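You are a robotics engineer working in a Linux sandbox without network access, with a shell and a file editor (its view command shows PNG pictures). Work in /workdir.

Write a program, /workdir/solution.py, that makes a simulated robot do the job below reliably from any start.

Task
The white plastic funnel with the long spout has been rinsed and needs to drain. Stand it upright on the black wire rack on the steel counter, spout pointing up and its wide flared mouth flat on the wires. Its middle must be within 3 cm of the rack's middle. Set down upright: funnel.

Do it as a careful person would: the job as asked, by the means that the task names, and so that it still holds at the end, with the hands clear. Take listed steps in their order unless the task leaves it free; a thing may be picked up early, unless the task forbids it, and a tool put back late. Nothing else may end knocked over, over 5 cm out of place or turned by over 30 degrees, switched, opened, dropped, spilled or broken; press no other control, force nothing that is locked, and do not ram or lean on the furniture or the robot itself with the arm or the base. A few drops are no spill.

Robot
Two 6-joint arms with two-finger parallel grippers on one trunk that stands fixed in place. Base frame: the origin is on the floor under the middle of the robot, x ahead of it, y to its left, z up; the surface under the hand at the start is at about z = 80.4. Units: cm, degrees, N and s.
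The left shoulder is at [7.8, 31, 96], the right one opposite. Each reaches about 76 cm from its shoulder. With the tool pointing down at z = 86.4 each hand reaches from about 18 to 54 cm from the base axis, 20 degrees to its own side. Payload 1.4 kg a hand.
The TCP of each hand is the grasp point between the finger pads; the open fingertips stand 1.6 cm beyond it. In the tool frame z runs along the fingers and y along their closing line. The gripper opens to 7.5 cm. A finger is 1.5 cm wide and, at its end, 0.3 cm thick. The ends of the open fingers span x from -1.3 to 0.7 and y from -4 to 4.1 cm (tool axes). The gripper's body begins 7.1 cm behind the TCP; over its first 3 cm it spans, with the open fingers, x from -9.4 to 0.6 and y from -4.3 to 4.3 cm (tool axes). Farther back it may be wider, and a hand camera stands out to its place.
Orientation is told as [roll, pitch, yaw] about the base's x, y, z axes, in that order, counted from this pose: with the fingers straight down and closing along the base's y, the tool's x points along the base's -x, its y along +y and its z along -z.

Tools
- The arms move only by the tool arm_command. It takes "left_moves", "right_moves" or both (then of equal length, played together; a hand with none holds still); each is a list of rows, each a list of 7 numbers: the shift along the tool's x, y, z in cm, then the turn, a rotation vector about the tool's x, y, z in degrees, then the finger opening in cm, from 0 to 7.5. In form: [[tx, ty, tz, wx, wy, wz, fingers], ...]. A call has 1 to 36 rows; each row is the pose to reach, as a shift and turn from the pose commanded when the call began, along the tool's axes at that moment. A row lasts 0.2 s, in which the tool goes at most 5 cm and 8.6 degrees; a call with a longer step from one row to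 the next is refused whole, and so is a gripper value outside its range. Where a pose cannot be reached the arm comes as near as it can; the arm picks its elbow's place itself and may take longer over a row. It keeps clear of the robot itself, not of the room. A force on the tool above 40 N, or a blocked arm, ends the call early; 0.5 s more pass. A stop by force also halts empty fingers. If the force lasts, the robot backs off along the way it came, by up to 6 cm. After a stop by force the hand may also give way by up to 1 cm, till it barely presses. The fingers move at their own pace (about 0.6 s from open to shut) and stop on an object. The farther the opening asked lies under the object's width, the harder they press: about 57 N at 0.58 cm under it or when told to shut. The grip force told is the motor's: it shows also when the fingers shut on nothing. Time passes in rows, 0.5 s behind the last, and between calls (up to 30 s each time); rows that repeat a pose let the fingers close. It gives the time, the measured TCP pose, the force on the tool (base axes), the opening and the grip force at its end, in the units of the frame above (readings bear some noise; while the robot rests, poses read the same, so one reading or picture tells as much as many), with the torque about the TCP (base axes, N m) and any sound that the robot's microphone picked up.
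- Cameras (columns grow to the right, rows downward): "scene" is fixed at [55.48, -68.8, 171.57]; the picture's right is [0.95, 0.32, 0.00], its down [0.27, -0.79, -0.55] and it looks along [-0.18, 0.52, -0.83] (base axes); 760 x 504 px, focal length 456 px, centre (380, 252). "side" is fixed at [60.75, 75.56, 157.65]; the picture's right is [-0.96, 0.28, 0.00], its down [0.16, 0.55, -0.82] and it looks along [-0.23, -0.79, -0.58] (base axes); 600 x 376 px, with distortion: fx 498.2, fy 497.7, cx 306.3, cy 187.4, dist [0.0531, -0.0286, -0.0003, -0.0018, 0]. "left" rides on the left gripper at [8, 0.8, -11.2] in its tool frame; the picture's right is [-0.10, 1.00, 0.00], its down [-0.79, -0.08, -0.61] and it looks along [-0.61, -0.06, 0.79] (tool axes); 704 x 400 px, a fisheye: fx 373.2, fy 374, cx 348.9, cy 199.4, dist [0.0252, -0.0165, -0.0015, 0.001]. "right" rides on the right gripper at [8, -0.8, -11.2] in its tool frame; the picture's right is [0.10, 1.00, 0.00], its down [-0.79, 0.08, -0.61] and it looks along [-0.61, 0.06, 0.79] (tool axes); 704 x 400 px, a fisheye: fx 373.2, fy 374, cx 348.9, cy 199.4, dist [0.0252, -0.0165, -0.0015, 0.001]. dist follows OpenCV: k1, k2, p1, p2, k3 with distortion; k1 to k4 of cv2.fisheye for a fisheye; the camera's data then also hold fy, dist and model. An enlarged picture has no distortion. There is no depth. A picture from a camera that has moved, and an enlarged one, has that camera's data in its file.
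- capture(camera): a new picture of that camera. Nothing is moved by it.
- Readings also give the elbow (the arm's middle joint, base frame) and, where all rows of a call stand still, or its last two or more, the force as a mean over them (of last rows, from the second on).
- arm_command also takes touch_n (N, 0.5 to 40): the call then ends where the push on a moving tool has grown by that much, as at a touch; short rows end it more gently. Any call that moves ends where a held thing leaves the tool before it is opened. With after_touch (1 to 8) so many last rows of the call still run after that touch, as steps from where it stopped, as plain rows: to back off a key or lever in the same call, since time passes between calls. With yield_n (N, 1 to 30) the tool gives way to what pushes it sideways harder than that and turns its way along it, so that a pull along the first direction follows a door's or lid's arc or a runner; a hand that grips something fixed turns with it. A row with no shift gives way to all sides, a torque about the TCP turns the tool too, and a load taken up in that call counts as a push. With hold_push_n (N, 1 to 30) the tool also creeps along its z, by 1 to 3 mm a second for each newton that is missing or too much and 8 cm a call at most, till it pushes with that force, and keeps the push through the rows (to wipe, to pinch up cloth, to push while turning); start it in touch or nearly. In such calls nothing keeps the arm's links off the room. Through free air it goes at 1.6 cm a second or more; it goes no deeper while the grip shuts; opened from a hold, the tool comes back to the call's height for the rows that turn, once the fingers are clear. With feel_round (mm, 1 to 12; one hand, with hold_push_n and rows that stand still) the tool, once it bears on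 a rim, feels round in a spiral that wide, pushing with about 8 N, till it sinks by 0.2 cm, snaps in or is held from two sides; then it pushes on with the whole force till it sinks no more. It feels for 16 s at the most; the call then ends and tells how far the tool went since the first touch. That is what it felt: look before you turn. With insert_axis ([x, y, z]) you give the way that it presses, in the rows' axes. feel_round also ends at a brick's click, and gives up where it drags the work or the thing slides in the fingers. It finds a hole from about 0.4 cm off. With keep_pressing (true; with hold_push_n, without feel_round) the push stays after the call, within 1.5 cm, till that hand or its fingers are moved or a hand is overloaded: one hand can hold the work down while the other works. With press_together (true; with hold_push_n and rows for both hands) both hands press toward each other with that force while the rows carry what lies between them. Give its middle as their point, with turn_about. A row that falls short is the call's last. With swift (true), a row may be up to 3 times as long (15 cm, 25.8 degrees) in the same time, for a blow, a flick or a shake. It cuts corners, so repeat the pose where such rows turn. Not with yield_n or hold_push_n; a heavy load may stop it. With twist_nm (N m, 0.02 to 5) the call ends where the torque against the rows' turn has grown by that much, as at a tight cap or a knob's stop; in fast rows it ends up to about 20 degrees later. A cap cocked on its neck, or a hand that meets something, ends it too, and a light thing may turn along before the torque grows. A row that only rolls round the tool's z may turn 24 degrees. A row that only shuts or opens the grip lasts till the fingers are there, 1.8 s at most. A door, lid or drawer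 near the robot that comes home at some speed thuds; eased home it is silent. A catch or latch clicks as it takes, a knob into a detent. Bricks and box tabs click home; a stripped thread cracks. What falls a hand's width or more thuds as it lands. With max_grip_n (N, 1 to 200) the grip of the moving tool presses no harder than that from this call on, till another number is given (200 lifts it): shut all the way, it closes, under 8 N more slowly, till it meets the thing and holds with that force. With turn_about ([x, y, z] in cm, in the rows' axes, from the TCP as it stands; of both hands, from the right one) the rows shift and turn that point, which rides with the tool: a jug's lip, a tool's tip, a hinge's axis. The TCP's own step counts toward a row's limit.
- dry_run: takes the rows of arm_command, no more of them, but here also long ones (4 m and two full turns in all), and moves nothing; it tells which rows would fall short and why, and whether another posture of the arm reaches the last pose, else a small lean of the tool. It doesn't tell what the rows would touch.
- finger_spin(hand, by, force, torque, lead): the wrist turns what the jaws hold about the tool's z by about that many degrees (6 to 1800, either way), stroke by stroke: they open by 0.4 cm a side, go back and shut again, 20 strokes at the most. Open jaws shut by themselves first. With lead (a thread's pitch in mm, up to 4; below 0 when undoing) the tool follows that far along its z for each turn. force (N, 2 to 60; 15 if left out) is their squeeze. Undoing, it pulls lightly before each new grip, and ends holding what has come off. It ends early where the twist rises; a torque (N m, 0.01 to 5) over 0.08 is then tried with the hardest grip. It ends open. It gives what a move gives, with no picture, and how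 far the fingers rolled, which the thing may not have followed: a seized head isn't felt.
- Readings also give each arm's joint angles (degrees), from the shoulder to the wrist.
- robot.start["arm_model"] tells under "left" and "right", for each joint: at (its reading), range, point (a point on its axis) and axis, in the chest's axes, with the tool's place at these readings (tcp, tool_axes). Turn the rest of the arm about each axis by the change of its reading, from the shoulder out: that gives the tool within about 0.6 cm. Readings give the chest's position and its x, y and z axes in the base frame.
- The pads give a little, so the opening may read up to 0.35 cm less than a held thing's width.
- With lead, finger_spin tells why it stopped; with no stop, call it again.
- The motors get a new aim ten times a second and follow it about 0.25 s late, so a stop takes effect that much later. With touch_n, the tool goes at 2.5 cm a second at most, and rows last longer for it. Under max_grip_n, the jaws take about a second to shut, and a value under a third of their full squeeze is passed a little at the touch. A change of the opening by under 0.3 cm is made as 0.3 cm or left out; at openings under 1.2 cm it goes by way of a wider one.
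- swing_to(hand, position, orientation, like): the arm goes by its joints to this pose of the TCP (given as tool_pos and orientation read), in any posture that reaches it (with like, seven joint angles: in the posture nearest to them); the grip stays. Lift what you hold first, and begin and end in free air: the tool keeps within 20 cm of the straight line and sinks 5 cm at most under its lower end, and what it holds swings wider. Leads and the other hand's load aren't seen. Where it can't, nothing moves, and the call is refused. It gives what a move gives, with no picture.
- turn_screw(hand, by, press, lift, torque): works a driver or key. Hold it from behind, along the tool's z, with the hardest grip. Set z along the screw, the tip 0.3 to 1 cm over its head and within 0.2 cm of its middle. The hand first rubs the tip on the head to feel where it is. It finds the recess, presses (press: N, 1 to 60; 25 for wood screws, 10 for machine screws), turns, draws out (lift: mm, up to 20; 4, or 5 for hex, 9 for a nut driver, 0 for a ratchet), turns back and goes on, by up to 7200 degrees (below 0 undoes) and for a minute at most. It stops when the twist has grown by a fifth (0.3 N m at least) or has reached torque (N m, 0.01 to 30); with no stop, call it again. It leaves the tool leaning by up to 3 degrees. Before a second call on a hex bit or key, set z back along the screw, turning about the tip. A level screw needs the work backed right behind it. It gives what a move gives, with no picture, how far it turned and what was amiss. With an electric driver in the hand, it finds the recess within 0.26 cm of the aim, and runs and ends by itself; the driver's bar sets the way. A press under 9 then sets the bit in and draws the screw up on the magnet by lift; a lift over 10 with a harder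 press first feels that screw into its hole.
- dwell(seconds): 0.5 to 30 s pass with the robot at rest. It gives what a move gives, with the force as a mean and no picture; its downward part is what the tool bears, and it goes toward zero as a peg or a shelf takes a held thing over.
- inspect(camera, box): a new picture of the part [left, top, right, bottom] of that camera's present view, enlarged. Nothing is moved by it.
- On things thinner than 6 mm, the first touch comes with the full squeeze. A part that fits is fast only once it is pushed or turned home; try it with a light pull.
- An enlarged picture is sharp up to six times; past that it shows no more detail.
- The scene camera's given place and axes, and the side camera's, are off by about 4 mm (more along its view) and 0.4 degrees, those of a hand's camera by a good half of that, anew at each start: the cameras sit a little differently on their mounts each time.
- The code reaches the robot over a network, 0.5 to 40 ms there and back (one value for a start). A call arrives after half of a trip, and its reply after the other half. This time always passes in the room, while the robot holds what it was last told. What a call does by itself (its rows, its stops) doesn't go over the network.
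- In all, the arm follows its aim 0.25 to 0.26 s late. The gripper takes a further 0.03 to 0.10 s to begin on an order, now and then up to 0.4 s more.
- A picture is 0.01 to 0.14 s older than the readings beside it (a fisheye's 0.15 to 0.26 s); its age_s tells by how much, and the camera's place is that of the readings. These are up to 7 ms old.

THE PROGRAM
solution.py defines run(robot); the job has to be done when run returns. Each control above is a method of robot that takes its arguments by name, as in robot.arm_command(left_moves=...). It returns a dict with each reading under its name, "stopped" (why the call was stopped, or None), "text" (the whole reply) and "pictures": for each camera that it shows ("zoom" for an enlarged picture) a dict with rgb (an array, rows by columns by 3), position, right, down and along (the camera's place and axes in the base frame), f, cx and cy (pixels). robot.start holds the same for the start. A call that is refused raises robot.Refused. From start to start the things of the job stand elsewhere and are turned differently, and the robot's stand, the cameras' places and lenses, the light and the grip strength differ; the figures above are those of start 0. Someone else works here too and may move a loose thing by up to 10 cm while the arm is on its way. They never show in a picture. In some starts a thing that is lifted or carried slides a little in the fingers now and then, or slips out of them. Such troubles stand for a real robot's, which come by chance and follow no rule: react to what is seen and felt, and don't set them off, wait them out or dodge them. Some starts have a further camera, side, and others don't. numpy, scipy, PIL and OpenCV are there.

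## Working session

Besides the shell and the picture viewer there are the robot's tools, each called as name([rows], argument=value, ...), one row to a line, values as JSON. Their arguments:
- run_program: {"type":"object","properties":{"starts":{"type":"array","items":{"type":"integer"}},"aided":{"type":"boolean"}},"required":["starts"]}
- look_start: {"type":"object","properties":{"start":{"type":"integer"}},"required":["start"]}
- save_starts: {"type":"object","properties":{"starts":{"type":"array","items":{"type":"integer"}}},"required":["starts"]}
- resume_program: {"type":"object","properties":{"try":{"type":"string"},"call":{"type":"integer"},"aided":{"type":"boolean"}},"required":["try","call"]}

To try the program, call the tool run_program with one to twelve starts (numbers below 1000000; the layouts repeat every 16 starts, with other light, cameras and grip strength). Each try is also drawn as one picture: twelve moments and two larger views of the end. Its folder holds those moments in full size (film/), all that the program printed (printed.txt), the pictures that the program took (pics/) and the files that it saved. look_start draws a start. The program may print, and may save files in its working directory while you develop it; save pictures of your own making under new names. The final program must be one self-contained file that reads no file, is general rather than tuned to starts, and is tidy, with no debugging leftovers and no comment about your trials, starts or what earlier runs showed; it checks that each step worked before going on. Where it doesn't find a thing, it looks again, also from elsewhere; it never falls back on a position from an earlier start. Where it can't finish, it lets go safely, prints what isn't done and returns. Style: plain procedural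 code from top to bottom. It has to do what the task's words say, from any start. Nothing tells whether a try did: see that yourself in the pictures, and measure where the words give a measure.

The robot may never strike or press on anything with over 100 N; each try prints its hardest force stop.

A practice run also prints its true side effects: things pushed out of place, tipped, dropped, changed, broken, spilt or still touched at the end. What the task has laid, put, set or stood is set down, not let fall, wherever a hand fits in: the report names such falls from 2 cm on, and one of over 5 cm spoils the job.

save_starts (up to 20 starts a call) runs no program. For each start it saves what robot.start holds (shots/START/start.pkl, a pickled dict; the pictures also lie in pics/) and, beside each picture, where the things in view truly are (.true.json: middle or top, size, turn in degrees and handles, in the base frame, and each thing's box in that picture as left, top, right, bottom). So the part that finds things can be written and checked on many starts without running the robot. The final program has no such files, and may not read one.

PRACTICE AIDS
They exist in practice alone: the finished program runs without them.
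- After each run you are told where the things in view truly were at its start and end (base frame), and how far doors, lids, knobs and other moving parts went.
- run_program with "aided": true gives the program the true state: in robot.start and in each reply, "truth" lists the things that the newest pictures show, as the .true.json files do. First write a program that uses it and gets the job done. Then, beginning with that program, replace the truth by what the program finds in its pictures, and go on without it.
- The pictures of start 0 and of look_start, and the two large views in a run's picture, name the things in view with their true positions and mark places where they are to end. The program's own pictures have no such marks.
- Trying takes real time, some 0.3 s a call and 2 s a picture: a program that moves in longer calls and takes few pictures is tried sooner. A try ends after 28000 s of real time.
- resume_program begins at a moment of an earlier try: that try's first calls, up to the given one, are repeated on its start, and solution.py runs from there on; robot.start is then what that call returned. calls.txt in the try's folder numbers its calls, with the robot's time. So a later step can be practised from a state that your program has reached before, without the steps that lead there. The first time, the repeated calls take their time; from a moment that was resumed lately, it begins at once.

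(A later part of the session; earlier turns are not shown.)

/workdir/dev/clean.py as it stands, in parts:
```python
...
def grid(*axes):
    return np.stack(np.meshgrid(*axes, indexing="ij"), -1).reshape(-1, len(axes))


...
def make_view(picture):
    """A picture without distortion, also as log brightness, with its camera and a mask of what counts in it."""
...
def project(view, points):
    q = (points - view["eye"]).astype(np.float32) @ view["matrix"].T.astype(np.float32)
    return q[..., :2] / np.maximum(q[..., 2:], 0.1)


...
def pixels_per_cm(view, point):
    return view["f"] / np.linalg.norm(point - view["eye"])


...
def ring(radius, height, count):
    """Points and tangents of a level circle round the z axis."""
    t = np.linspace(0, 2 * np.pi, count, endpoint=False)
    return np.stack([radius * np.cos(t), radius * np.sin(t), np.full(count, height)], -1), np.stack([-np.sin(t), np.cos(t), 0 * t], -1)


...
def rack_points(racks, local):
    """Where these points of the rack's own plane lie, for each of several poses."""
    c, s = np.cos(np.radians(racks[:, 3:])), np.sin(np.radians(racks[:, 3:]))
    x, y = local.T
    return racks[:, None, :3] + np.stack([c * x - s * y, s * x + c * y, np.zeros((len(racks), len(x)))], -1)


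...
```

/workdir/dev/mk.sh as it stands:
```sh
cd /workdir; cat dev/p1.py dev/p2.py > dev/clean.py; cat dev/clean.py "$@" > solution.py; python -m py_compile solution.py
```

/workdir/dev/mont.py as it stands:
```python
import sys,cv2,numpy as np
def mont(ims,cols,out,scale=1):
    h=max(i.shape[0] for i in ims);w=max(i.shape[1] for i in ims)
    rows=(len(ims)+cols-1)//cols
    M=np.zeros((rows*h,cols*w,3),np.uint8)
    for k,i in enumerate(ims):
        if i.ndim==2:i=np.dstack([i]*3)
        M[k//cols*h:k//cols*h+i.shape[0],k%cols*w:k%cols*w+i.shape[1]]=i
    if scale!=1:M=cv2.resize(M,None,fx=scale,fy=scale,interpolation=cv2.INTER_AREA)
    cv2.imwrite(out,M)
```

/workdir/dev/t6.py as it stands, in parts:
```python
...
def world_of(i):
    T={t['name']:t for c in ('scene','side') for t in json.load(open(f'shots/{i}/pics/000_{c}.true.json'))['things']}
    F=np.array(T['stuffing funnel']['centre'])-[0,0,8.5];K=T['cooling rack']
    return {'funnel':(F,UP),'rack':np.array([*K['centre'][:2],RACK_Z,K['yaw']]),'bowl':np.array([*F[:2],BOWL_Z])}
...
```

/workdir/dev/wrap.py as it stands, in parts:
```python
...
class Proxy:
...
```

```bash
cd /workdir; cat dev/t9.py; cat dev/t6.py; sed -n 1,200p dev/t4.py | head -30
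```

```text
import sys
sys.path.insert(0,'dev')
from clean import *
import clean
from t6 import world_of
from multiprocessing import Pool
def work(i):
    w=world_of(i);F=w['funnel'][0];K=w['rack'];out=[]
    for name,base,tilt in (('lean46',F,46),('lean65',F,65),('lieRack',K[:3],100.6),('lieMid',np.append((F[:2]*.6+K[:2]*.4),COUNTER_Z),100.6)):
        s=f'{i:2d} {name:8s}'
        w['funnel']=(F,UP);rates=rate_places(w)[2].min(1)
        for yaw in range(0,360,30):
            t=np.radians(tilt);d=np.array([np.cos(np.radians(yaw)),np.sin(np.radians(yaw)),0]);ax=d*np.sin(t)+UP*np.cos(t)
            foot=base+UP*4.62*np.sin(t)-d*(1.0 if tilt<90 else 0)
            if name=='lieMid' and level_distance(foot+16*ax,F)<12: s+='   --   ';continue
            gs=[best_grasps(w,h,(foot,ax)) for h in HANDS]
            c=rates+[g[0] for g in gs];side,grip=np.unravel_index(c.argmin(),c.shape)
            s+=f" {HANDS[side][0]}{GRIPS[grip,0]:.0f}/{GRIPS[grip,1]:<3.0f}" if np.isfinite(c.min()) else (' grab   ' if np.isfinite([g[0] for g in gs]).any() else ' NONE   ')
        out.append(s)
    return out
if __name__=='__main__':
    r=Pool(2).map(work,range(16))
    print(' '*11+''.join(f' {y:<7d}' for y in range(0,360,30)))
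    for k in range(4):
        for o in r: print(o[k])
import sys,json,pickle,time
sys.path.insert(0,'dev')
from clean import *
np.set_printoptions(precision=1,suppress=True,linewidth=200)
def world_of(i):
    T={t['name']:t for c in ('scene','side') for t in json.load(open(f'shots/{i}/pics/000_{c}.true.json'))['things']}
    F=np.array(T['stuffing funnel']['centre'])-[0,0,8.5];K=T['cooling rack']
    return {'funnel':(F,UP),'rack':np.array([*K['centre'][:2],RACK_Z,K['yaw']]),'bowl':np.array([*F[:2],BOWL_Z])}
if __name__=='__main__':
  for i in range(16):
    w=world_of(i);t=time.time();s=f"{i} F{w['funnel'][0][:2]} K{w['rack'][[0,1,3]]}"
    for leg in range(3):
        g=plan_grasp(w)
        if g is None: s+=' NONE';break
        hand,grip,pose=g;place,axes=plan_place(w,hand,grip)
        wr=wrist_of(hand,(place+GRIPS[grip,0]*UP+.4*axes[:,2],axes))
        s+=f" | {hand} {GRIPS[grip]} span {np.hypot(*forearm_end(wrist_of(hand,pose))):.0f}>{np.hypot(*forearm_end(wr)):.1f} sw {wrist_of(hand,pose)[4]:.0f} off {level_distance(place,w['rack']):.1f} z{place[2]:.0f}"
        w['funnel']=(place,UP)
        if level_distance(place,w['rack'])<2.2: break
    print(s,round(time.time()-t,1))
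  s=pickle.load(open('shots/0/start.pkl','rb'));arms={'reading':s}
  p=measured(arms,'left');w=wrist_of('left',p);print(w,pose_of('left',w)[0]-p[0],abs(pose_of('left',w)[1]-p[1]).max(),strain(w),strain(tucked(0)),pose_of('left',tucked(0))[0])
import sys,json,pickle,time,glob
sys.path.insert(0,'dev')
from clean import *
from mont import mont
np.set_printoptions(precision=2,suppress=True,linewidth=200)
def draw(v,fun,txt=''):
    im=np.clip(np.exp(v['log'])-20,0,255).astype(np.uint8)[...,::-1].copy()
    pts,_,_,face=funnel_outline(fun,v['eye'],0.5)
    for p in project(v,pts): cv2.circle(im,tuple(np.round(np.clip(p,-1e4,1e4)*4).astype(int).tolist()),5,(0,255,0),-1,cv2.LINE_AA,2)
    cv2.putText(im,txt,(5,20),0,.6,(0,255,255),2)
    return im
if __name__=='__main__':
  rng=np.random.default_rng(1);ims=[]
  for run in sorted(glob.glob('runs/005*')):
    log=pickle.load(open(run+'/log.pkl','rb'));n={}
    for tag,c,p,T,r in log:
        if not (c in('left','right') and tag in ('pre',)): continue
        f=[t for t in T if 'funnel' in t['name']]
        if not f: continue
        F=np.array(f[0]['centre']);v=make_view(p);t=time.time();out=[]
        for k in range(3):
            g=F-[0,0,8.5]+rng.normal(0,.8,3)
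            if k==2: g=g+p['right']*rng.choice([-9,9])
            fun,q=fit_funnel(v,(g,UP),4,14,np.array([0.1,0.275,0.275,0.35]),seam=9)
            foot,axis=fun
            out.append(f'{foot+12*axis-F-[0,0,3.5]} {angle_between(axis,UP):.0f} {q[1:]}')
            if k==0: ims.append(cv2.resize(draw(v,fun,f'{run[9:]} {tag} {c}'),(528,300))[:,100:430])
        print(run[9:],c,f[0]['tilt'],' | '.join(out),round(time.time()-t,1))
  mont(ims[:24],6,'dev/z.png',0.9)
```

```bash
cd /workdir; python dev/t9.py
```

```text
            0       30      60      90      120     150     180     210     240     270     300     330    
 0 lean46   l14/10  l14/10  l14/10  l14/10  r14/10  r14/16  r14/30  r12/50  r12/50  r14/30  l14/10  l14/10 
 1 lean46   l12/10  l14/10  l14/10  l14/10  l14/30  r14/16  r14/30  r12/50  r12/60  l14/10  l14/10  l14/10 
 2 lean46   l12/10  l14/10  l14/10  l14/10  l14/22  l14/30  r14/22  r12/50  r12/50  r14/30  l14/10  l14/10 
 3 lean46   NONE    NONE    l14/10  l14/22  r12/10  r14/16  r14/30  r14/40  r14/30  r14/16  r14/10  NONE   
 4 lean46   l12/10  l14/10  l14/10  l14/10  r14/10  r14/10  r14/30  r12/50  r12/50  r14/30  r14/10  r14/10 
 5 lean46   NONE    l14/10  l14/10  l14/10  l14/10  r14/10  r14/30  r14/40  r14/40  r14/30  r14/10  l10/10 
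 6 lean46   NONE    NONE    l14/10  l14/10  l14/10  r14/10  r14/40  r12/50  r14/40  r14/16  NONE    NONE   
 7 lean46   l14/10  l14/10  l14/10  l14/10  l14/10  r14/10  r14/22  r14/40  r12/50  r14/40  r14/10  l14/10 
 8 lean46   l14/10  l14/10  l14/10  l14/16  r14/16  r14/30  r14/30  r14/50  r14/50  l14/10  l14/10  l12/10 
 9 lean46   l12/10  l14/10  l14/10  l14/10  l14/22  r14/10  r14/22  r14/40  r12/50  r14/30  l14/10  l14/10 
10 lean46   NONE    l14/10  l14/10  l14/10  l14/10  l14/16  r14/16  r14/40  r14/40  r14/22  l14/10  l12/10 
11 lean46   NONE    NONE    l14/10  l14/10  l14/16  r14/10  r14/40  r12/50  r14/40  r14/22  r14/10  NONE   
12 lean46   NONE    l14/10  l14/10  l14/10  l14/10  r14/10  r14/30  r12/50  r14/50  r14/30  r14/10  NONE   
13 lean46   NONE    l14/10  l14/10  l14/10  l14/22  l14/30  r14/22  r14/50  r14/50  l14/10  l14/10  l14/10 
14 lean46   NONE    NONE    l14/10  l14/10  l14/10  r14/10  r14/40  r12/50  r12/50  r14/22  r14/10  NONE   
15 lean46   NONE    NONE    l14/10  l14/10  l14/10  l14/30  r14/22  r14/30  r14/30  r14/22  l14/10  NONE   
 0 lean65   NONE    l14/10  l14/10  l14/10  l14/16  r14/22  r14/30  r14/60  l14/10  l14/10  r14/22  r14/10 
 1 lean65   NONE    l12/10  l14/10  l14/16  l14/30  r14/16  r14/30  r14/60  l14/16  l14/16  l14/10  NONE   
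 2 lean65   NONE    NONE    l14/10  l14/16  l14/30  r14/10  r14/22  r14/50  l14/22  l14/16  l14/10  NONE   
 3 lean65   NONE    NONE    l12/10  l14/22  l14/22  r14/16  r14/30  r14/40  r14/30  r14/22  r14/10  NONE   
 4 lean65   NONE    l14/10  l14/10  l14/10  r12/10  r14/16  r14/30  r14/50  r14/50  r14/30  r14/16  r12/10 
 5 lean65   NONE    NONE    l14/10  l14/10  l14/16  r14/10  r14/30  r14/40  r14/40  r14/30  r14/10  NONE   
 6 lean65   NONE    NONE    l12/10  l14/10  l14/10  r14/10  r14/40  r14/40  r14/40  r14/22  NONE    NONE   
 7 lean65   NONE    l14/10  l14/10  l14/10  l14/10  r14/10  r14/30  r14/50  l14/10  r14/40  r14/16  r12/10 
 8 lean65   NONE    l14/10  l14/16  l14/16  l14/30  r14/30  r14/40  l14/30  l14/16  l14/10  r14/30  r14/10 
 9 lean65   NONE    NONE    l14/10  l14/16  l14/22  r14/10  r14/22  r14/40  l14/22  l14/16  l14/10  NONE   
10 lean65   NONE    NONE    l14/10  l14/10  l14/10  l14/16  r14/22  r14/30  l14/10  r14/30  l14/10  NONE   
11 lean65   NONE    NONE    l14/10  l14/10  l14/16  r14/16  r14/40  r14/40  r14/40  r14/22  r14/10  NONE   
12 lean65   NONE    NONE    l14/10  l14/10  l14/10  r14/16  r14/40  r14/60  r14/60  r14/30  r14/10  NONE   
13 lean65   NONE    NONE    l14/10  l14/16  l14/22  l14/30  r14/30  r14/50  l14/22  l14/16  l14/10  NONE   
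14 lean65   NONE    NONE    l14/10  l14/10  l14/16  r14/16  r14/40  r14/50  r14/50  r14/22  r14/10  NONE   
15 lean65   NONE    NONE    l12/10  l14/10  l14/16  l14/22  r14/16  r14/22  r14/22  r14/22  l12/10  NONE   
 0 lieRack  NONE    NONE    NONE    r10/10  r10/22  r12/40  r10/140 r10/140 r10/22  r10/16  NONE    NONE   
 1 lieRack  NONE    NONE    l10/150 l10/130 r10/22  r10/30  l10/22  r10/140 r10/30  r10/22  r10/10  NONE   
 2 lieRack  NONE    NONE    NONE    l12/16  l10/140 r10/16  r10/140 r10/140 r10/140 r10/16  NONE    NONE   
 3 lieRack  NONE    NONE    NONE    NONE    r10/22  r10/140 r10/140 r10/140 r10/140 NONE    NONE    NONE   
 4 lieRack  NONE    NONE    NONE    NONE    r10/22  r10/140 r10/140 r10/140 r10/16  NONE    NONE    NONE   
 5 lieRack  NONE    NONE    NONE    NONE    r10/140 r10/140 r10/140 r10/140 r10/16  grab    NONE    NONE   
 6 lieRack  NONE    NONE    NONE    NONE    r10/22  r10/140 r10/140 r10/140 r10/22  NONE    NONE    NONE   
 7 lieRack  NONE    NONE    NONE    NONE    r10/140 r10/140 r10/140 r10/140 r10/30  r10/150 NONE    NONE   
 8 lieRack  NONE    NONE    grab    grab    r10/22  r10/30  l10/30  r10/150 r10/30  r10/30  r10/16  NONE   
 9 lieRack  NONE    NONE    NONE    grab    l10/140 r10/16  r10/140 r10/140 r10/140 r10/16  NONE    NONE   
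10 lieRack  NONE    NONE    NONE    NONE    l10/130 r14/22  r10/140 r10/140 r10/140 grab    NONE    NONE   
11 lieRack  NONE    NONE    NONE    NONE    r10/22  r10/140 r10/140 r10/140 r10/22  NONE    NONE    NONE   
12 lieRack  NONE    NONE    NONE    grab    r10/22  r10/130 r10/140 r10/130 r10/16  r10/10  NONE    NONE   
13 lieRack  NONE    NONE    NONE    l14/16  r10/10  r10/16  r10/130 r10/130 r10/140 r10/16  NONE    NONE   
14 lieRack  NONE    NONE    NONE    NONE    r10/16  r10/140 r10/140 r10/140 r10/16  NONE    NONE    NONE   
15 lieRack  NONE    NONE    NONE    NONE    grab    r10/140 r10/140 r10/140 r10/140 NONE    NONE    NONE   
 0 lieMid   NONE    NONE      --      --      --    r12/22  r10/140 r10/140 NONE    NONE    NONE    NONE   
 1 lieMid   NONE    NONE      --      --    NONE    r10/140 r10/140 r12/140 NONE    NONE    NONE    NONE   
 2 lieMid   NONE    NONE      --      --      --    NONE    r10/140 r10/140 NONE    NONE    NONE    NONE   
 3 lieMid   NONE    NONE      --      --      --    r14/30  r10/140 r10/140 NONE    NONE    NONE    NONE   
 4 lieMid   NONE    NONE      --      --      --    NONE    r10/140 r12/140 r10/140 NONE    NONE    NONE   
 5 lieMid   NONE    NONE      --      --      --    NONE    r10/140 l10/10  r10/150 r10/150 NONE    NONE   
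 6 lieMid   NONE    NONE      --      --      --    r10/22  r10/140 r10/140 NONE    NONE    NONE    NONE   
 7 lieMid   NONE    NONE    NONE      --      --    NONE    r10/140 l12/10  r10/150 NONE    NONE    NONE   
 8 lieMid   NONE      --      --      --      --    r12/30  r10/140 NONE    NONE    NONE    NONE    NONE   
 9 lieMid   NONE    NONE      --      --      --    NONE    r14/140 r12/140 NONE    NONE    NONE    NONE   
10 lieMid   NONE    NONE      --      --      --    NONE    r10/140 r10/140 NONE    NONE    NONE    NONE   
11 lieMid   NONE    NONE      --      --      --    r14/30  r10/140 r10/140 NONE    NONE    NONE    NONE   
12 lieMid   NONE    NONE      --      --      --    r10/22  r10/140 r10/140 NONE    NONE    NONE    NONE   
13 lieMid   NONE    NONE      --      --      --    l10/140 l10/140 r10/140 NONE    NONE    NONE    NONE   
14 lieMid   NONE    NONE      --      --      --    r10/22  r10/140 r10/140 NONE    NONE    NONE    NONE   
15 lieMid   NONE    NONE      --      --      --    NONE    r10/140 r10/140 grab    NONE    NONE    NONE   
```

```bash
cd /workdir; sed -n '/CARRY True at \[ 45.35/,/133.1 SURVEY/p' runs/019_start112/log.txt | cut -c1-200; sed -n 55,66p runs/019_start112/calls.txt
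```

```text
 113.9 CARRY True at [ 45.35 -24.98  97.77] lag [-0.01  0.03 -0.38] w 3.82 true [ 46.1 -25.3  96.4] 4
 113.9    rack 50 err [-0.68  0.38  0.39] [0.64 0.52]
 113.9    fit 51 zoom moved [-1.29  1.68  0.57] lean 4 err [-1.19  1.19 -1.31] tilt 4/4 [0.36 0.73 0.83 0.89 0.73] 0.46
 113.9    place (array([ 46.22, -26.02,  82.2 ]), 'off 0.0')
 117.4       step -0.7 z 95.26 lag 0.12 foot 85.4 tilt 4
 118.3       step -0.7 z 94.54 lag 0.10 foot 84.7 tilt 4
 119.3       step -0.7 z 93.85 lag 0.11 foot 84.0 tilt 4
 120.2       step -0.7 z 93.12 lag 0.08 foot 83.3 tilt 4
 121.1       step -0.7 z 92.43 lag 0.09 foot 82.6 tilt 4
 122.0       step -0.7 z 92.37 lag 0.73 foot 82.6 tilt 4
 122.9       step 0.7 z 92.42 lag 0.08 foot 82.6 tilt 4
 122.9 SET_DOWN True at [ 45.35 -24.99  92.42] lag [0.01 0.02 0.08] w 3.82 true [ 46.2 -25.3  91.1] 4
 131.1    TEXT 62 row 7 (row 7: joint 4 at its end (1 is at the shoulder); short by 0.8 cm and 2.0 degrees) right joints allow a turn about the tool's z of: [40.0, -10.0] chest position: [0.01, 0.0, 9
 131.8    TEXT 63 row 1 (row 1: joint 4 at its end (1 is at the shoulder); short by 0.5 cm and 2.0 degrees) right joints allow a turn about the tool's z of: [40.0, -10.0] chest position: [0.01, 0.0, 9
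 133.1 LET_GO None at [ 10.43 -54.35 107.81] lag [ 0.17 -0.16 -0.04] w 7.5 true [ 53.1 -19.8  90.7] 0
 133.1    rack 66 err [-0.67  0.38  0.41] [0.83 0.73]
 133.1    fit 67 zoom moved [ 0.13 -0.53  0.53] lean 0 err [-0.98  0.76 -0.17] tilt 0/0 [0.85 0.92 0.98 0.94 0.92] 0.91
 133.1    fit 68 zoom moved [ 0.41  0.12 -0.02] lean 9 err [ -2.94 -31.58  -0.67] tilt 9/0 [0.06 0.97 0.11 0.16 0.11] 0.24
 133.1 SURVEY foot [ 52.2  -19.43  82.2 ] axis [0. 0. 1.] rack [ 46.23 -26.02  82.2   72.83] bowl [45.84 19.85] off 8.90 true 9.06 true bowl [([46.8, 18.4, 84.9], None, -90.0, 0)]
55 119.3 s arm_command
56 120.2 s arm_command
57 121.1 s arm_command
58 122.0 s arm_command
59 122.9 s arm_command
60 124.2 s arm_command
61 129.2 s arm_command
62 131.1 s arm_command
63 131.8 s arm_command
64 133.1 s swing_to
65 133.1 s capture
66 133.2 s inspect
```

View /workdir/runs/019_start112/film.png

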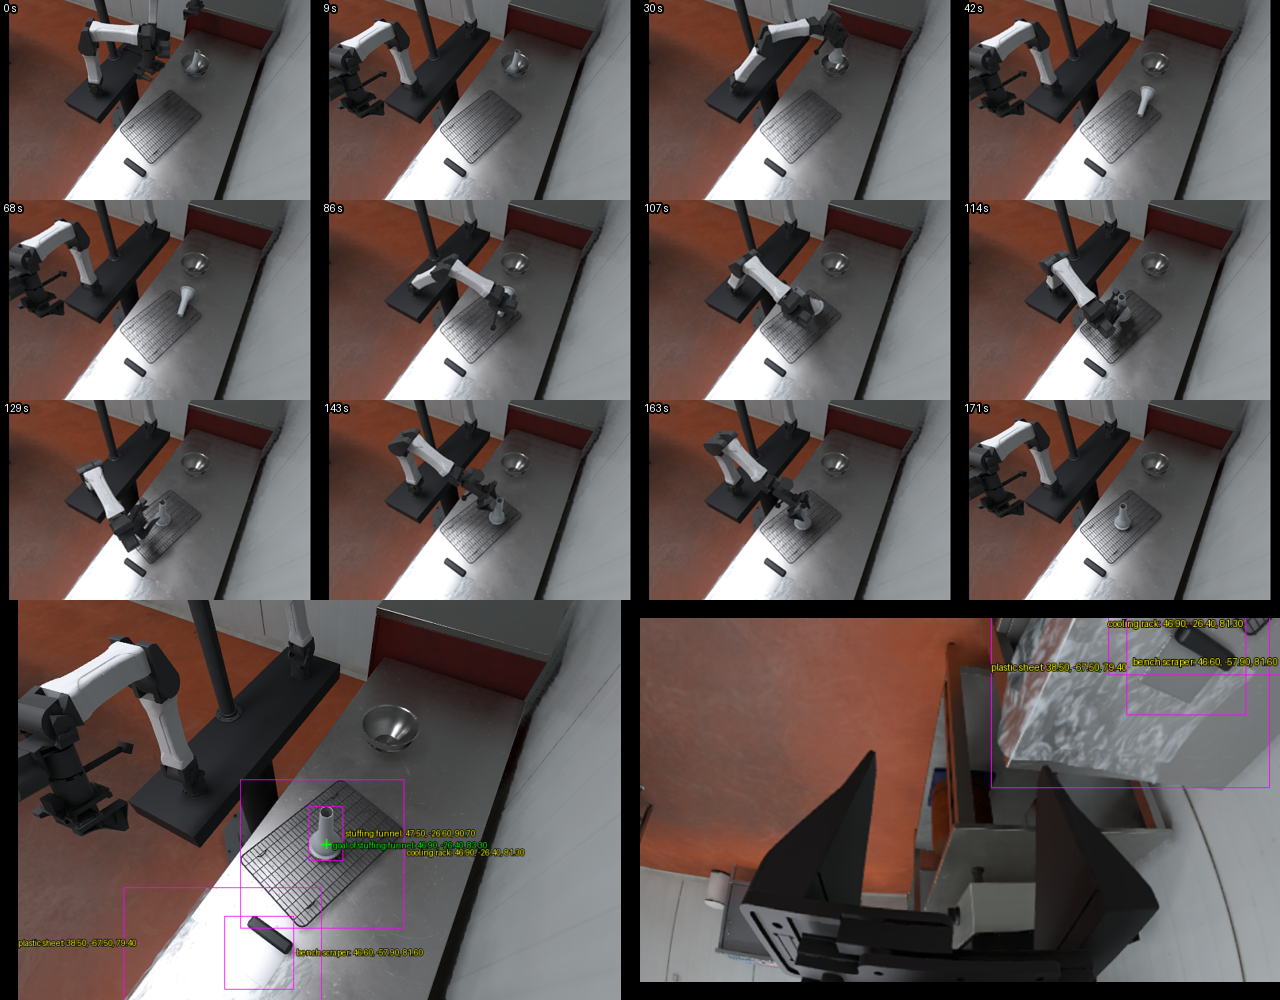

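save_starts(starts=[200,201,202,203,204,205,206,207,208,209,210,211,212,213,214,215,216,217,218,219])

```text
shots/200: start.pkl, pics/000_scene.true.json, pics/000_right.true.json, pics/000_left.true.json, pics/000_side.true.json
shots/201: start.pkl, pics/000_scene.true.json, pics/000_right.true.json, pics/000_left.true.json, pics/000_side.true.json
shots/202: start.pkl, pics/000_scene.true.json, pics/000_right.true.json, pics/000_left.true.json, pics/000_side.true.json
shots/203: start.pkl, pics/000_scene.true.json, pics/000_right.true.json, pics/000_left.true.json, pics/000_side.true.json
shots/204: start.pkl, pics/000_scene.true.json, pics/000_right.true.json, pics/000_left.true.json, pics/000_side.true.json
shots/205: start.pkl, pics/000_scene.true.json, pics/000_right.true.json, pics/000_left.true.json, pics/000_side.true.json
shots/206: start.pkl, pics/000_scene.true.json, pics/000_right.true.json, pics/000_left.true.json, pics/000_side.true.json
shots/207: start.pkl, pics/000_scene.true.json, pics/000_right.true.json, pics/000_left.true.json, pics/000_side.true.json
shots/208: start.pkl, pics/000_scene.true.json, pics/000_right.true.json, pics/000_left.true.json, pics/000_side.true.json
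shots/209: start.pkl, pics/000_scene.true.json, pics/000_right.true.json, pics/000_left.true.json, pics/000_side.true.json
shots/210: start.pkl, pics/000_scene.true.json, pics/000_right.true.json, pics/000_left.true.json, pics/000_side.true.json
shots/211: start.pkl, pics/000_scene.true.json, pics/000_right.true.json, pics/000_left.true.json, pics/000_side.true.json
shots/212: start.pkl, pics/000_scene.true.json, pics/000_right.true.json, pics/000_left.true.json, pics/000_side.true.json
shots/213: start.pkl, pics/000_scene.true.json, pics/000_right.true.json, pics/000_left.true.json, pics/000_side.true.json
shots/214: start.pkl, pics/000_scene.true.json, pics/000_right.true.json, pics/000_left.true.json, pics/000_side.true.json
shots/215: start.pkl, pics/000_scene.true.json, pics/000_right.true.json, pics/000_left.true.json, pics/000_side.true.json
shots/216: start.pkl, pics/000_scene.true.json, pics/000_right.true.json, pics/000_left.true.json, pics/000_side.true.json
shots/217: start.pkl, pics/000_scene.true.json, pics/000_right.true.json, pics/000_left.true.json, pics/000_side.true.json
shots/218: start.pkl, pics/000_scene.true.json, pics/000_right.true.json, pics/000_left.true.json, pics/000_side.true.json
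shots/219: start.pkl, pics/000_scene.true.json, pics/000_right.true.json, pics/000_left.true.json, pics/000_side.true.json
```

save_starts(starts=[220,221,222,223,224,225,226,227,228,229,230,231,232,233,234,235,236,237,238,239])

```text
shots/220: start.pkl, pics/000_scene.true.json, pics/000_right.true.json, pics/000_left.true.json, pics/000_side.true.json
shots/221: start.pkl, pics/000_scene.true.json, pics/000_right.true.json, pics/000_left.true.json, pics/000_side.true.json
shots/222: start.pkl, pics/000_scene.true.json, pics/000_right.true.json, pics/000_left.true.json, pics/000_side.true.json
shots/223: start.pkl, pics/000_scene.true.json, pics/000_right.true.json, pics/000_left.true.json, pics/000_side.true.json
shots/224: start.pkl, pics/000_scene.true.json, pics/000_right.true.json, pics/000_left.true.json, pics/000_side.true.json
shots/225: start.pkl, pics/000_scene.true.json, pics/000_right.true.json, pics/000_left.true.json, pics/000_side.true.json
shots/226: start.pkl, pics/000_scene.true.json, pics/000_right.true.json, pics/000_left.true.json, pics/000_side.true.json
shots/227: start.pkl, pics/000_scene.true.json, pics/000_right.true.json, pics/000_left.true.json, pics/000_side.true.json
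shots/228: start.pkl, pics/000_scene.true.json, pics/000_right.true.json, pics/000_left.true.json, pics/000_side.true.json
shots/229: start.pkl, pics/000_scene.true.json, pics/000_right.true.json, pics/000_left.true.json, pics/000_side.true.json
shots/230: start.pkl, pics/000_scene.true.json, pics/000_right.true.json, pics/000_left.true.json, pics/000_side.true.json
shots/231: start.pkl, pics/000_scene.true.json, pics/000_right.true.json, pics/000_left.true.json, pics/000_side.true.json
shots/232: start.pkl, pics/000_scene.true.json, pics/000_right.true.json, pics/000_left.true.json, pics/000_side.true.json
shots/233: start.pkl, pics/000_scene.true.json, pics/000_right.true.json, pics/000_left.true.json, pics/000_side.true.json
shots/234: start.pkl, pics/000_scene.true.json, pics/000_right.true.json, pics/000_left.true.json, pics/000_side.true.json
shots/235: start.pkl, pics/000_scene.true.json, pics/000_right.true.json, pics/000_left.true.json, pics/000_side.true.json
shots/236: start.pkl, pics/000_scene.true.json, pics/000_right.true.json, pics/000_left.true.json, pics/000_side.true.json
shots/237: start.pkl, pics/000_scene.true.json, pics/000_right.true.json, pics/000_left.true.json, pics/000_side.true.json
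shots/238: start.pkl, pics/000_scene.true.json, pics/000_right.true.json, pics/000_left.true.json, pics/000_side.true.json
shots/239: start.pkl, pics/000_scene.true.json, pics/000_right.true.json, pics/000_left.true.json, pics/000_side.true.json
```

save_starts(starts=[240,241,242,243,244,245,246,247,248,249,250,251,252,253,254,255,256,257,258,259])

```text
shots/240: start.pkl, pics/000_scene.true.json, pics/000_right.true.json, pics/000_left.true.json, pics/000_side.true.json
shots/241: start.pkl, pics/000_scene.true.json, pics/000_right.true.json, pics/000_left.true.json, pics/000_side.true.json
shots/242: start.pkl, pics/000_scene.true.json, pics/000_right.true.json, pics/000_left.true.json, pics/000_side.true.json
shots/243: start.pkl, pics/000_scene.true.json, pics/000_right.true.json, pics/000_left.true.json, pics/000_side.true.json
shots/244: start.pkl, pics/000_scene.true.json, pics/000_right.true.json, pics/000_left.true.json, pics/000_side.true.json
shots/245: start.pkl, pics/000_scene.true.json, pics/000_right.true.json, pics/000_left.true.json, pics/000_side.true.json
shots/246: start.pkl, pics/000_scene.true.json, pics/000_right.true.json, pics/000_left.true.json, pics/000_side.true.json
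shots/247: start.pkl, pics/000_scene.true.json, pics/000_right.true.json, pics/000_left.true.json, pics/000_side.true.json
shots/248: start.pkl, pics/000_scene.true.json, pics/000_right.true.json, pics/000_left.true.json, pics/000_side.true.json
shots/249: start.pkl, pics/000_scene.true.json, pics/000_right.true.json, pics/000_left.true.json, pics/000_side.true.json
shots/250: start.pkl, pics/000_scene.true.json, pics/000_right.true.json, pics/000_left.true.json, pics/000_side.true.json
shots/251: start.pkl, pics/000_scene.true.json, pics/000_right.true.json, pics/000_left.true.json, pics/000_side.true.json
shots/252: start.pkl, pics/000_scene.true.json, pics/000_right.true.json, pics/000_left.true.json, pics/000_side.true.json
shots/253: start.pkl, pics/000_scene.true.json, pics/000_right.true.json, pics/000_left.true.json, pics/000_side.true.json
shots/254: start.pkl, pics/000_scene.true.json, pics/000_right.true.json, pics/000_left.true.json, pics/000_side.true.json
shots/255: start.pkl, pics/000_scene.true.json, pics/000_right.true.json, pics/000_left.true.json, pics/000_side.true.json
shots/256: start.pkl, pics/000_scene.true.json, pics/000_right.true.json, pics/000_left.true.json, pics/000_side.true.json
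shots/257: start.pkl, pics/000_scene.true.json, pics/000_right.true.json, pics/000_left.true.json, pics/000_side.true.json
shots/258: start.pkl, pics/000_scene.true.json, pics/000_right.true.json, pics/000_left.true.json, pics/000_side.true.json
shots/259: start.pkl, pics/000_scene.true.json, pics/000_right.true.json, pics/000_left.true.json, pics/000_side.true.json
```

```bash
cd /workdir; cat > dev/t12.py <<'E'
import sys,pickle,glob,json
sys.path.insert(0,'dev')
from clean import *
from t6 import world_of
np.set_printoptions(precision=0,suppress=True,linewidth=200)
rows=[]
for d in sorted(glob.glob('shots/*'),key=lambda s:int(s[6:])):
    i=int(d[6:]);s=pickle.load(open(d+'/start.pkl','rb'));w=world_of(i%16)
    o=[]
    for c in ('scene','side'):
        if c not in s['pictures']: o.append(None);continue
        v=make_view(s['pictures'][c])
        def margin(p):
            q=project(v,p);return float(np.min([q,v['size']-q]))
        F=w['funnel'][0]
        fp=np.vstack([F+ring(4.6,0,12)[0],F+[0,0,17]])
        rp=rack_points(w['rack'][None],grid([-20,20],[-13,13]))[0]
        e=v['eye']-w['rack'][:3]
        o.append((margin(fp),margin(rp),v['eye'],np.degrees(np.arctan2(e[2],np.hypot(*e[:2]))),pixels_per_cm(v,F),float(v['rgb'].mean())))
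    rows.append((i,o))
print(len(rows),'without side',sum(o[1] is None for i,o in rows))
for k in (0,1,3,4,5):
  print('sorted by',k)
  for i,o in sorted(rows,key=lambda r:r[1][0][k])[:5]: print(i,[round(x,1) if np.ndim(x)==0 else x for x in o[0]],o[1] and [round(x) for x in o[1][:2]])
E
python dev/t12.py
```

```text
92 without side 0
sorted by 0
209 [-6.7, 150.4, array([ 60.,  73., 160.]), np.float64(39.7), np.float64(7.4), 91.7] [105, 48]
1 [-4.7, 142.7, array([ 62.,  80., 151.]), np.float64(34.1), np.float64(7.7), 96.3] [105, -18]
29 [-4.4, 123.8, array([ 69.,  80., 153.]), np.float64(37.6), np.float64(7.8), 106.0] [104, 44]
252 [8.7, 144.5, array([ 64.,  80., 148.]), np.float64(31.7), np.float64(7.6), 88.5] [98, 56]
237 [9.0, 135.2, array([ 46.,  90., 145.]), np.float64(32.1), np.float64(7.8), 88.5] [103, 44]
sorted by 1
28 [133.9, -58.7, array([ 21., -51., 178.]), np.float64(67.8), np.float64(5.3), 108.5] [11, 99]
203 [138.4, -43.9, array([ 32., -60., 177.]), np.float64(64.6), np.float64(5.6), 100.0] [109, 57]
6 [150.6, -38.7, array([  5., -65., 162.]), np.float64(50.6), np.float64(5.4), 106.2] [107, 52]
11 [157.3, -31.1, array([ 20., -63., 171.]), np.float64(57.6), np.float64(5.6), 114.9] [101, 61]
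21 [131.8, -19.4, array([ 45., -59., 175.]), np.float64(65.4), np.float64(4.9), 106.2] [66, 134]
sorted by 3
211 [56.2, 148.0, array([ 36.,  80., 152.]), np.float64(30.7), np.float64(6.6), 104.8] [98, 63]
15 [23.0, 161.1, array([ 57.,  95., 148.]), np.float64(30.8), np.float64(7.3), 87.6] [116, 35]
200 [41.0, 115.8, array([ 62.,  80., 144.]), np.float64(31.5), np.float64(7.4), 90.4] [109, 56]
252 [8.7, 144.5, array([ 64.,  80., 148.]), np.float64(31.7), np.float64(7.6), 88.5] [98, 56]
237 [9.0, 135.2, array([ 46.,  90., 145.]), np.float64(32.1), np.float64(7.8), 88.5] [103, 44]
sorted by 4
208 [133.7, 78.3, array([ 59., -60., 178.]), np.float64(69.6), np.float64(3.6), 94.1] [122, 31]
218 [128.2, 109.6, array([ 80., -49., 177.]), np.float64(66.4), np.float64(3.6), 88.1] [22, 89]
250 [129.5, 114.0, array([ 84., -50., 175.]), np.float64(64.5), np.float64(3.6), 94.2] [114, 106]
0 [122.4, 73.9, array([ 55., -69., 172.]), np.float64(64.2), np.float64(3.6), 108.0] [17, 123]
31 [137.6, 72.6, array([ 85., -47., 178.]), np.float64(69.1), np.float64(3.6), 91.0] [136, 77]
sorted by 5
235 [212.0, 116.5, array([ 17.,  59., 170.]), np.float64(42.4), np.float64(4.3), 81.5] [151, 113]
222 [129.9, 33.3, array([ 50., -91., 156.]), np.float64(50.4), np.float64(4.3), 82.1] [25, 90]
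8 [172.1, 67.5, array([ 69., -46., 173.]), np.float64(66.7), np.float64(4.6), 82.3] [126, 94]
244 [37.8, 130.0, array([ 79.,  71., 161.]), np.float64(38.7), np.float64(6.8), 85.1] [103, 53]
30 [133.0, 16.5, array([ 43., -90., 158.]), np.float64(51.5), np.float64(4.5), 85.2] [153, 110]
```

```bash
cd /workdir; cat > dev/exp7.py <<'E'


def prelude(robot):
    return Proxy(robot, hide=('side', 'scene'))
E
sh dev/mk.sh dev/wrap.py dev/exp7.py
```

```text
(no output)
```

run_program(starts=[122,123,124,125], aided=true)

```text
start 122: the program ran to its end; ended at 239 s after 34 calls; force stops 0; side effects: none; picture: runs/023_start122/film.png
truly, at the start (base frame, cm): stuffing funnel middle [57.0, 28.0, 90.0], turned -90.0 degrees; cooling rack middle [62.0, -12.1, 81.3], turned -52.0 degrees; steel mixing bowl middle [57.0, 28.0, 84.9], turned -90.0 degrees
truly, at the end (base frame, cm): stuffing funnel middle [57.0, 28.0, 90.0], turned -90.0 degrees; cooling rack middle [62.0, -12.1, 81.3], turned -52.0 degrees
The spout isn't seen where it was; looking again.
Not done: the funnel isn't seen standing in the middle of the rack, as the funnel or the rack can't be found.

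start 123: the program ran to its end; ended at 619 s after 106 calls; force stops 0; side effects: none; picture: runs/023_start123/film.png
truly, at the start (base frame, cm): stuffing funnel middle [62.0, 13.0, 90.0], turned -90.0 degrees; cooling rack middle [62.2, -25.8, 81.3], turned 98.0 degrees
truly, at the end (base frame, cm): stuffing funnel middle [61.8, -25.8, 90.7], turned -124.0 degrees; cooling rack middle [62.2, -25.8, 81.3], turned 98.0 degrees
The spout isn't seen where it was; looking again.
Done: the funnel stands on its mouth in the middle of the rack.

start 124: the program ran to its end; ended at 456 s after 97 calls; force stops 0; side effects: none; picture: runs/023_start124/film.png
truly, at the start (base frame, cm): stuffing funnel middle [57.0, 18.0, 90.0], turned -90.0 degrees; cooling rack middle [50.7, -25.5, 81.3], turned 96.0 degrees; steel mixing bowl middle [57.0, 18.0, 84.9], turned -90.0 degrees
truly, at the end (base frame, cm): stuffing funnel middle [51.9, -26.0, 90.7], turned -138.0 degrees; cooling rack middle [50.7, -25.5, 81.3], turned 96.0 degrees
The spout isn't seen where it was; looking again.
The spout isn't seen where it was; looking again.
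The funnel has slipped out of the fingers; taking it again.
Done: the funnel stands on its mouth in the middle of the rack.

start 125: the program ran to its end; ended at 246 s after 70 calls; force stops 0; side effects: none; picture: runs/023_start125/film.png
truly, at the start (base frame, cm): stuffing funnel middle [57.0, 28.0, 90.0], turned -90.0 degrees; cooling rack middle [49.7, -10.0, 81.3], turned -90.0 degrees; steel mixing bowl middle [57.0, 28.0, 84.9], turned -90.0 degrees
truly, at the end (base frame, cm): stuffing funnel middle [49.8, -10.5, 90.7], turned -125.0 degrees; cooling rack middle [49.7, -10.0, 81.3], turned -90.0 degrees
The spout isn't seen where it was; looking again.
Done: the funnel stands on its mouth in the middle of the rack.
```

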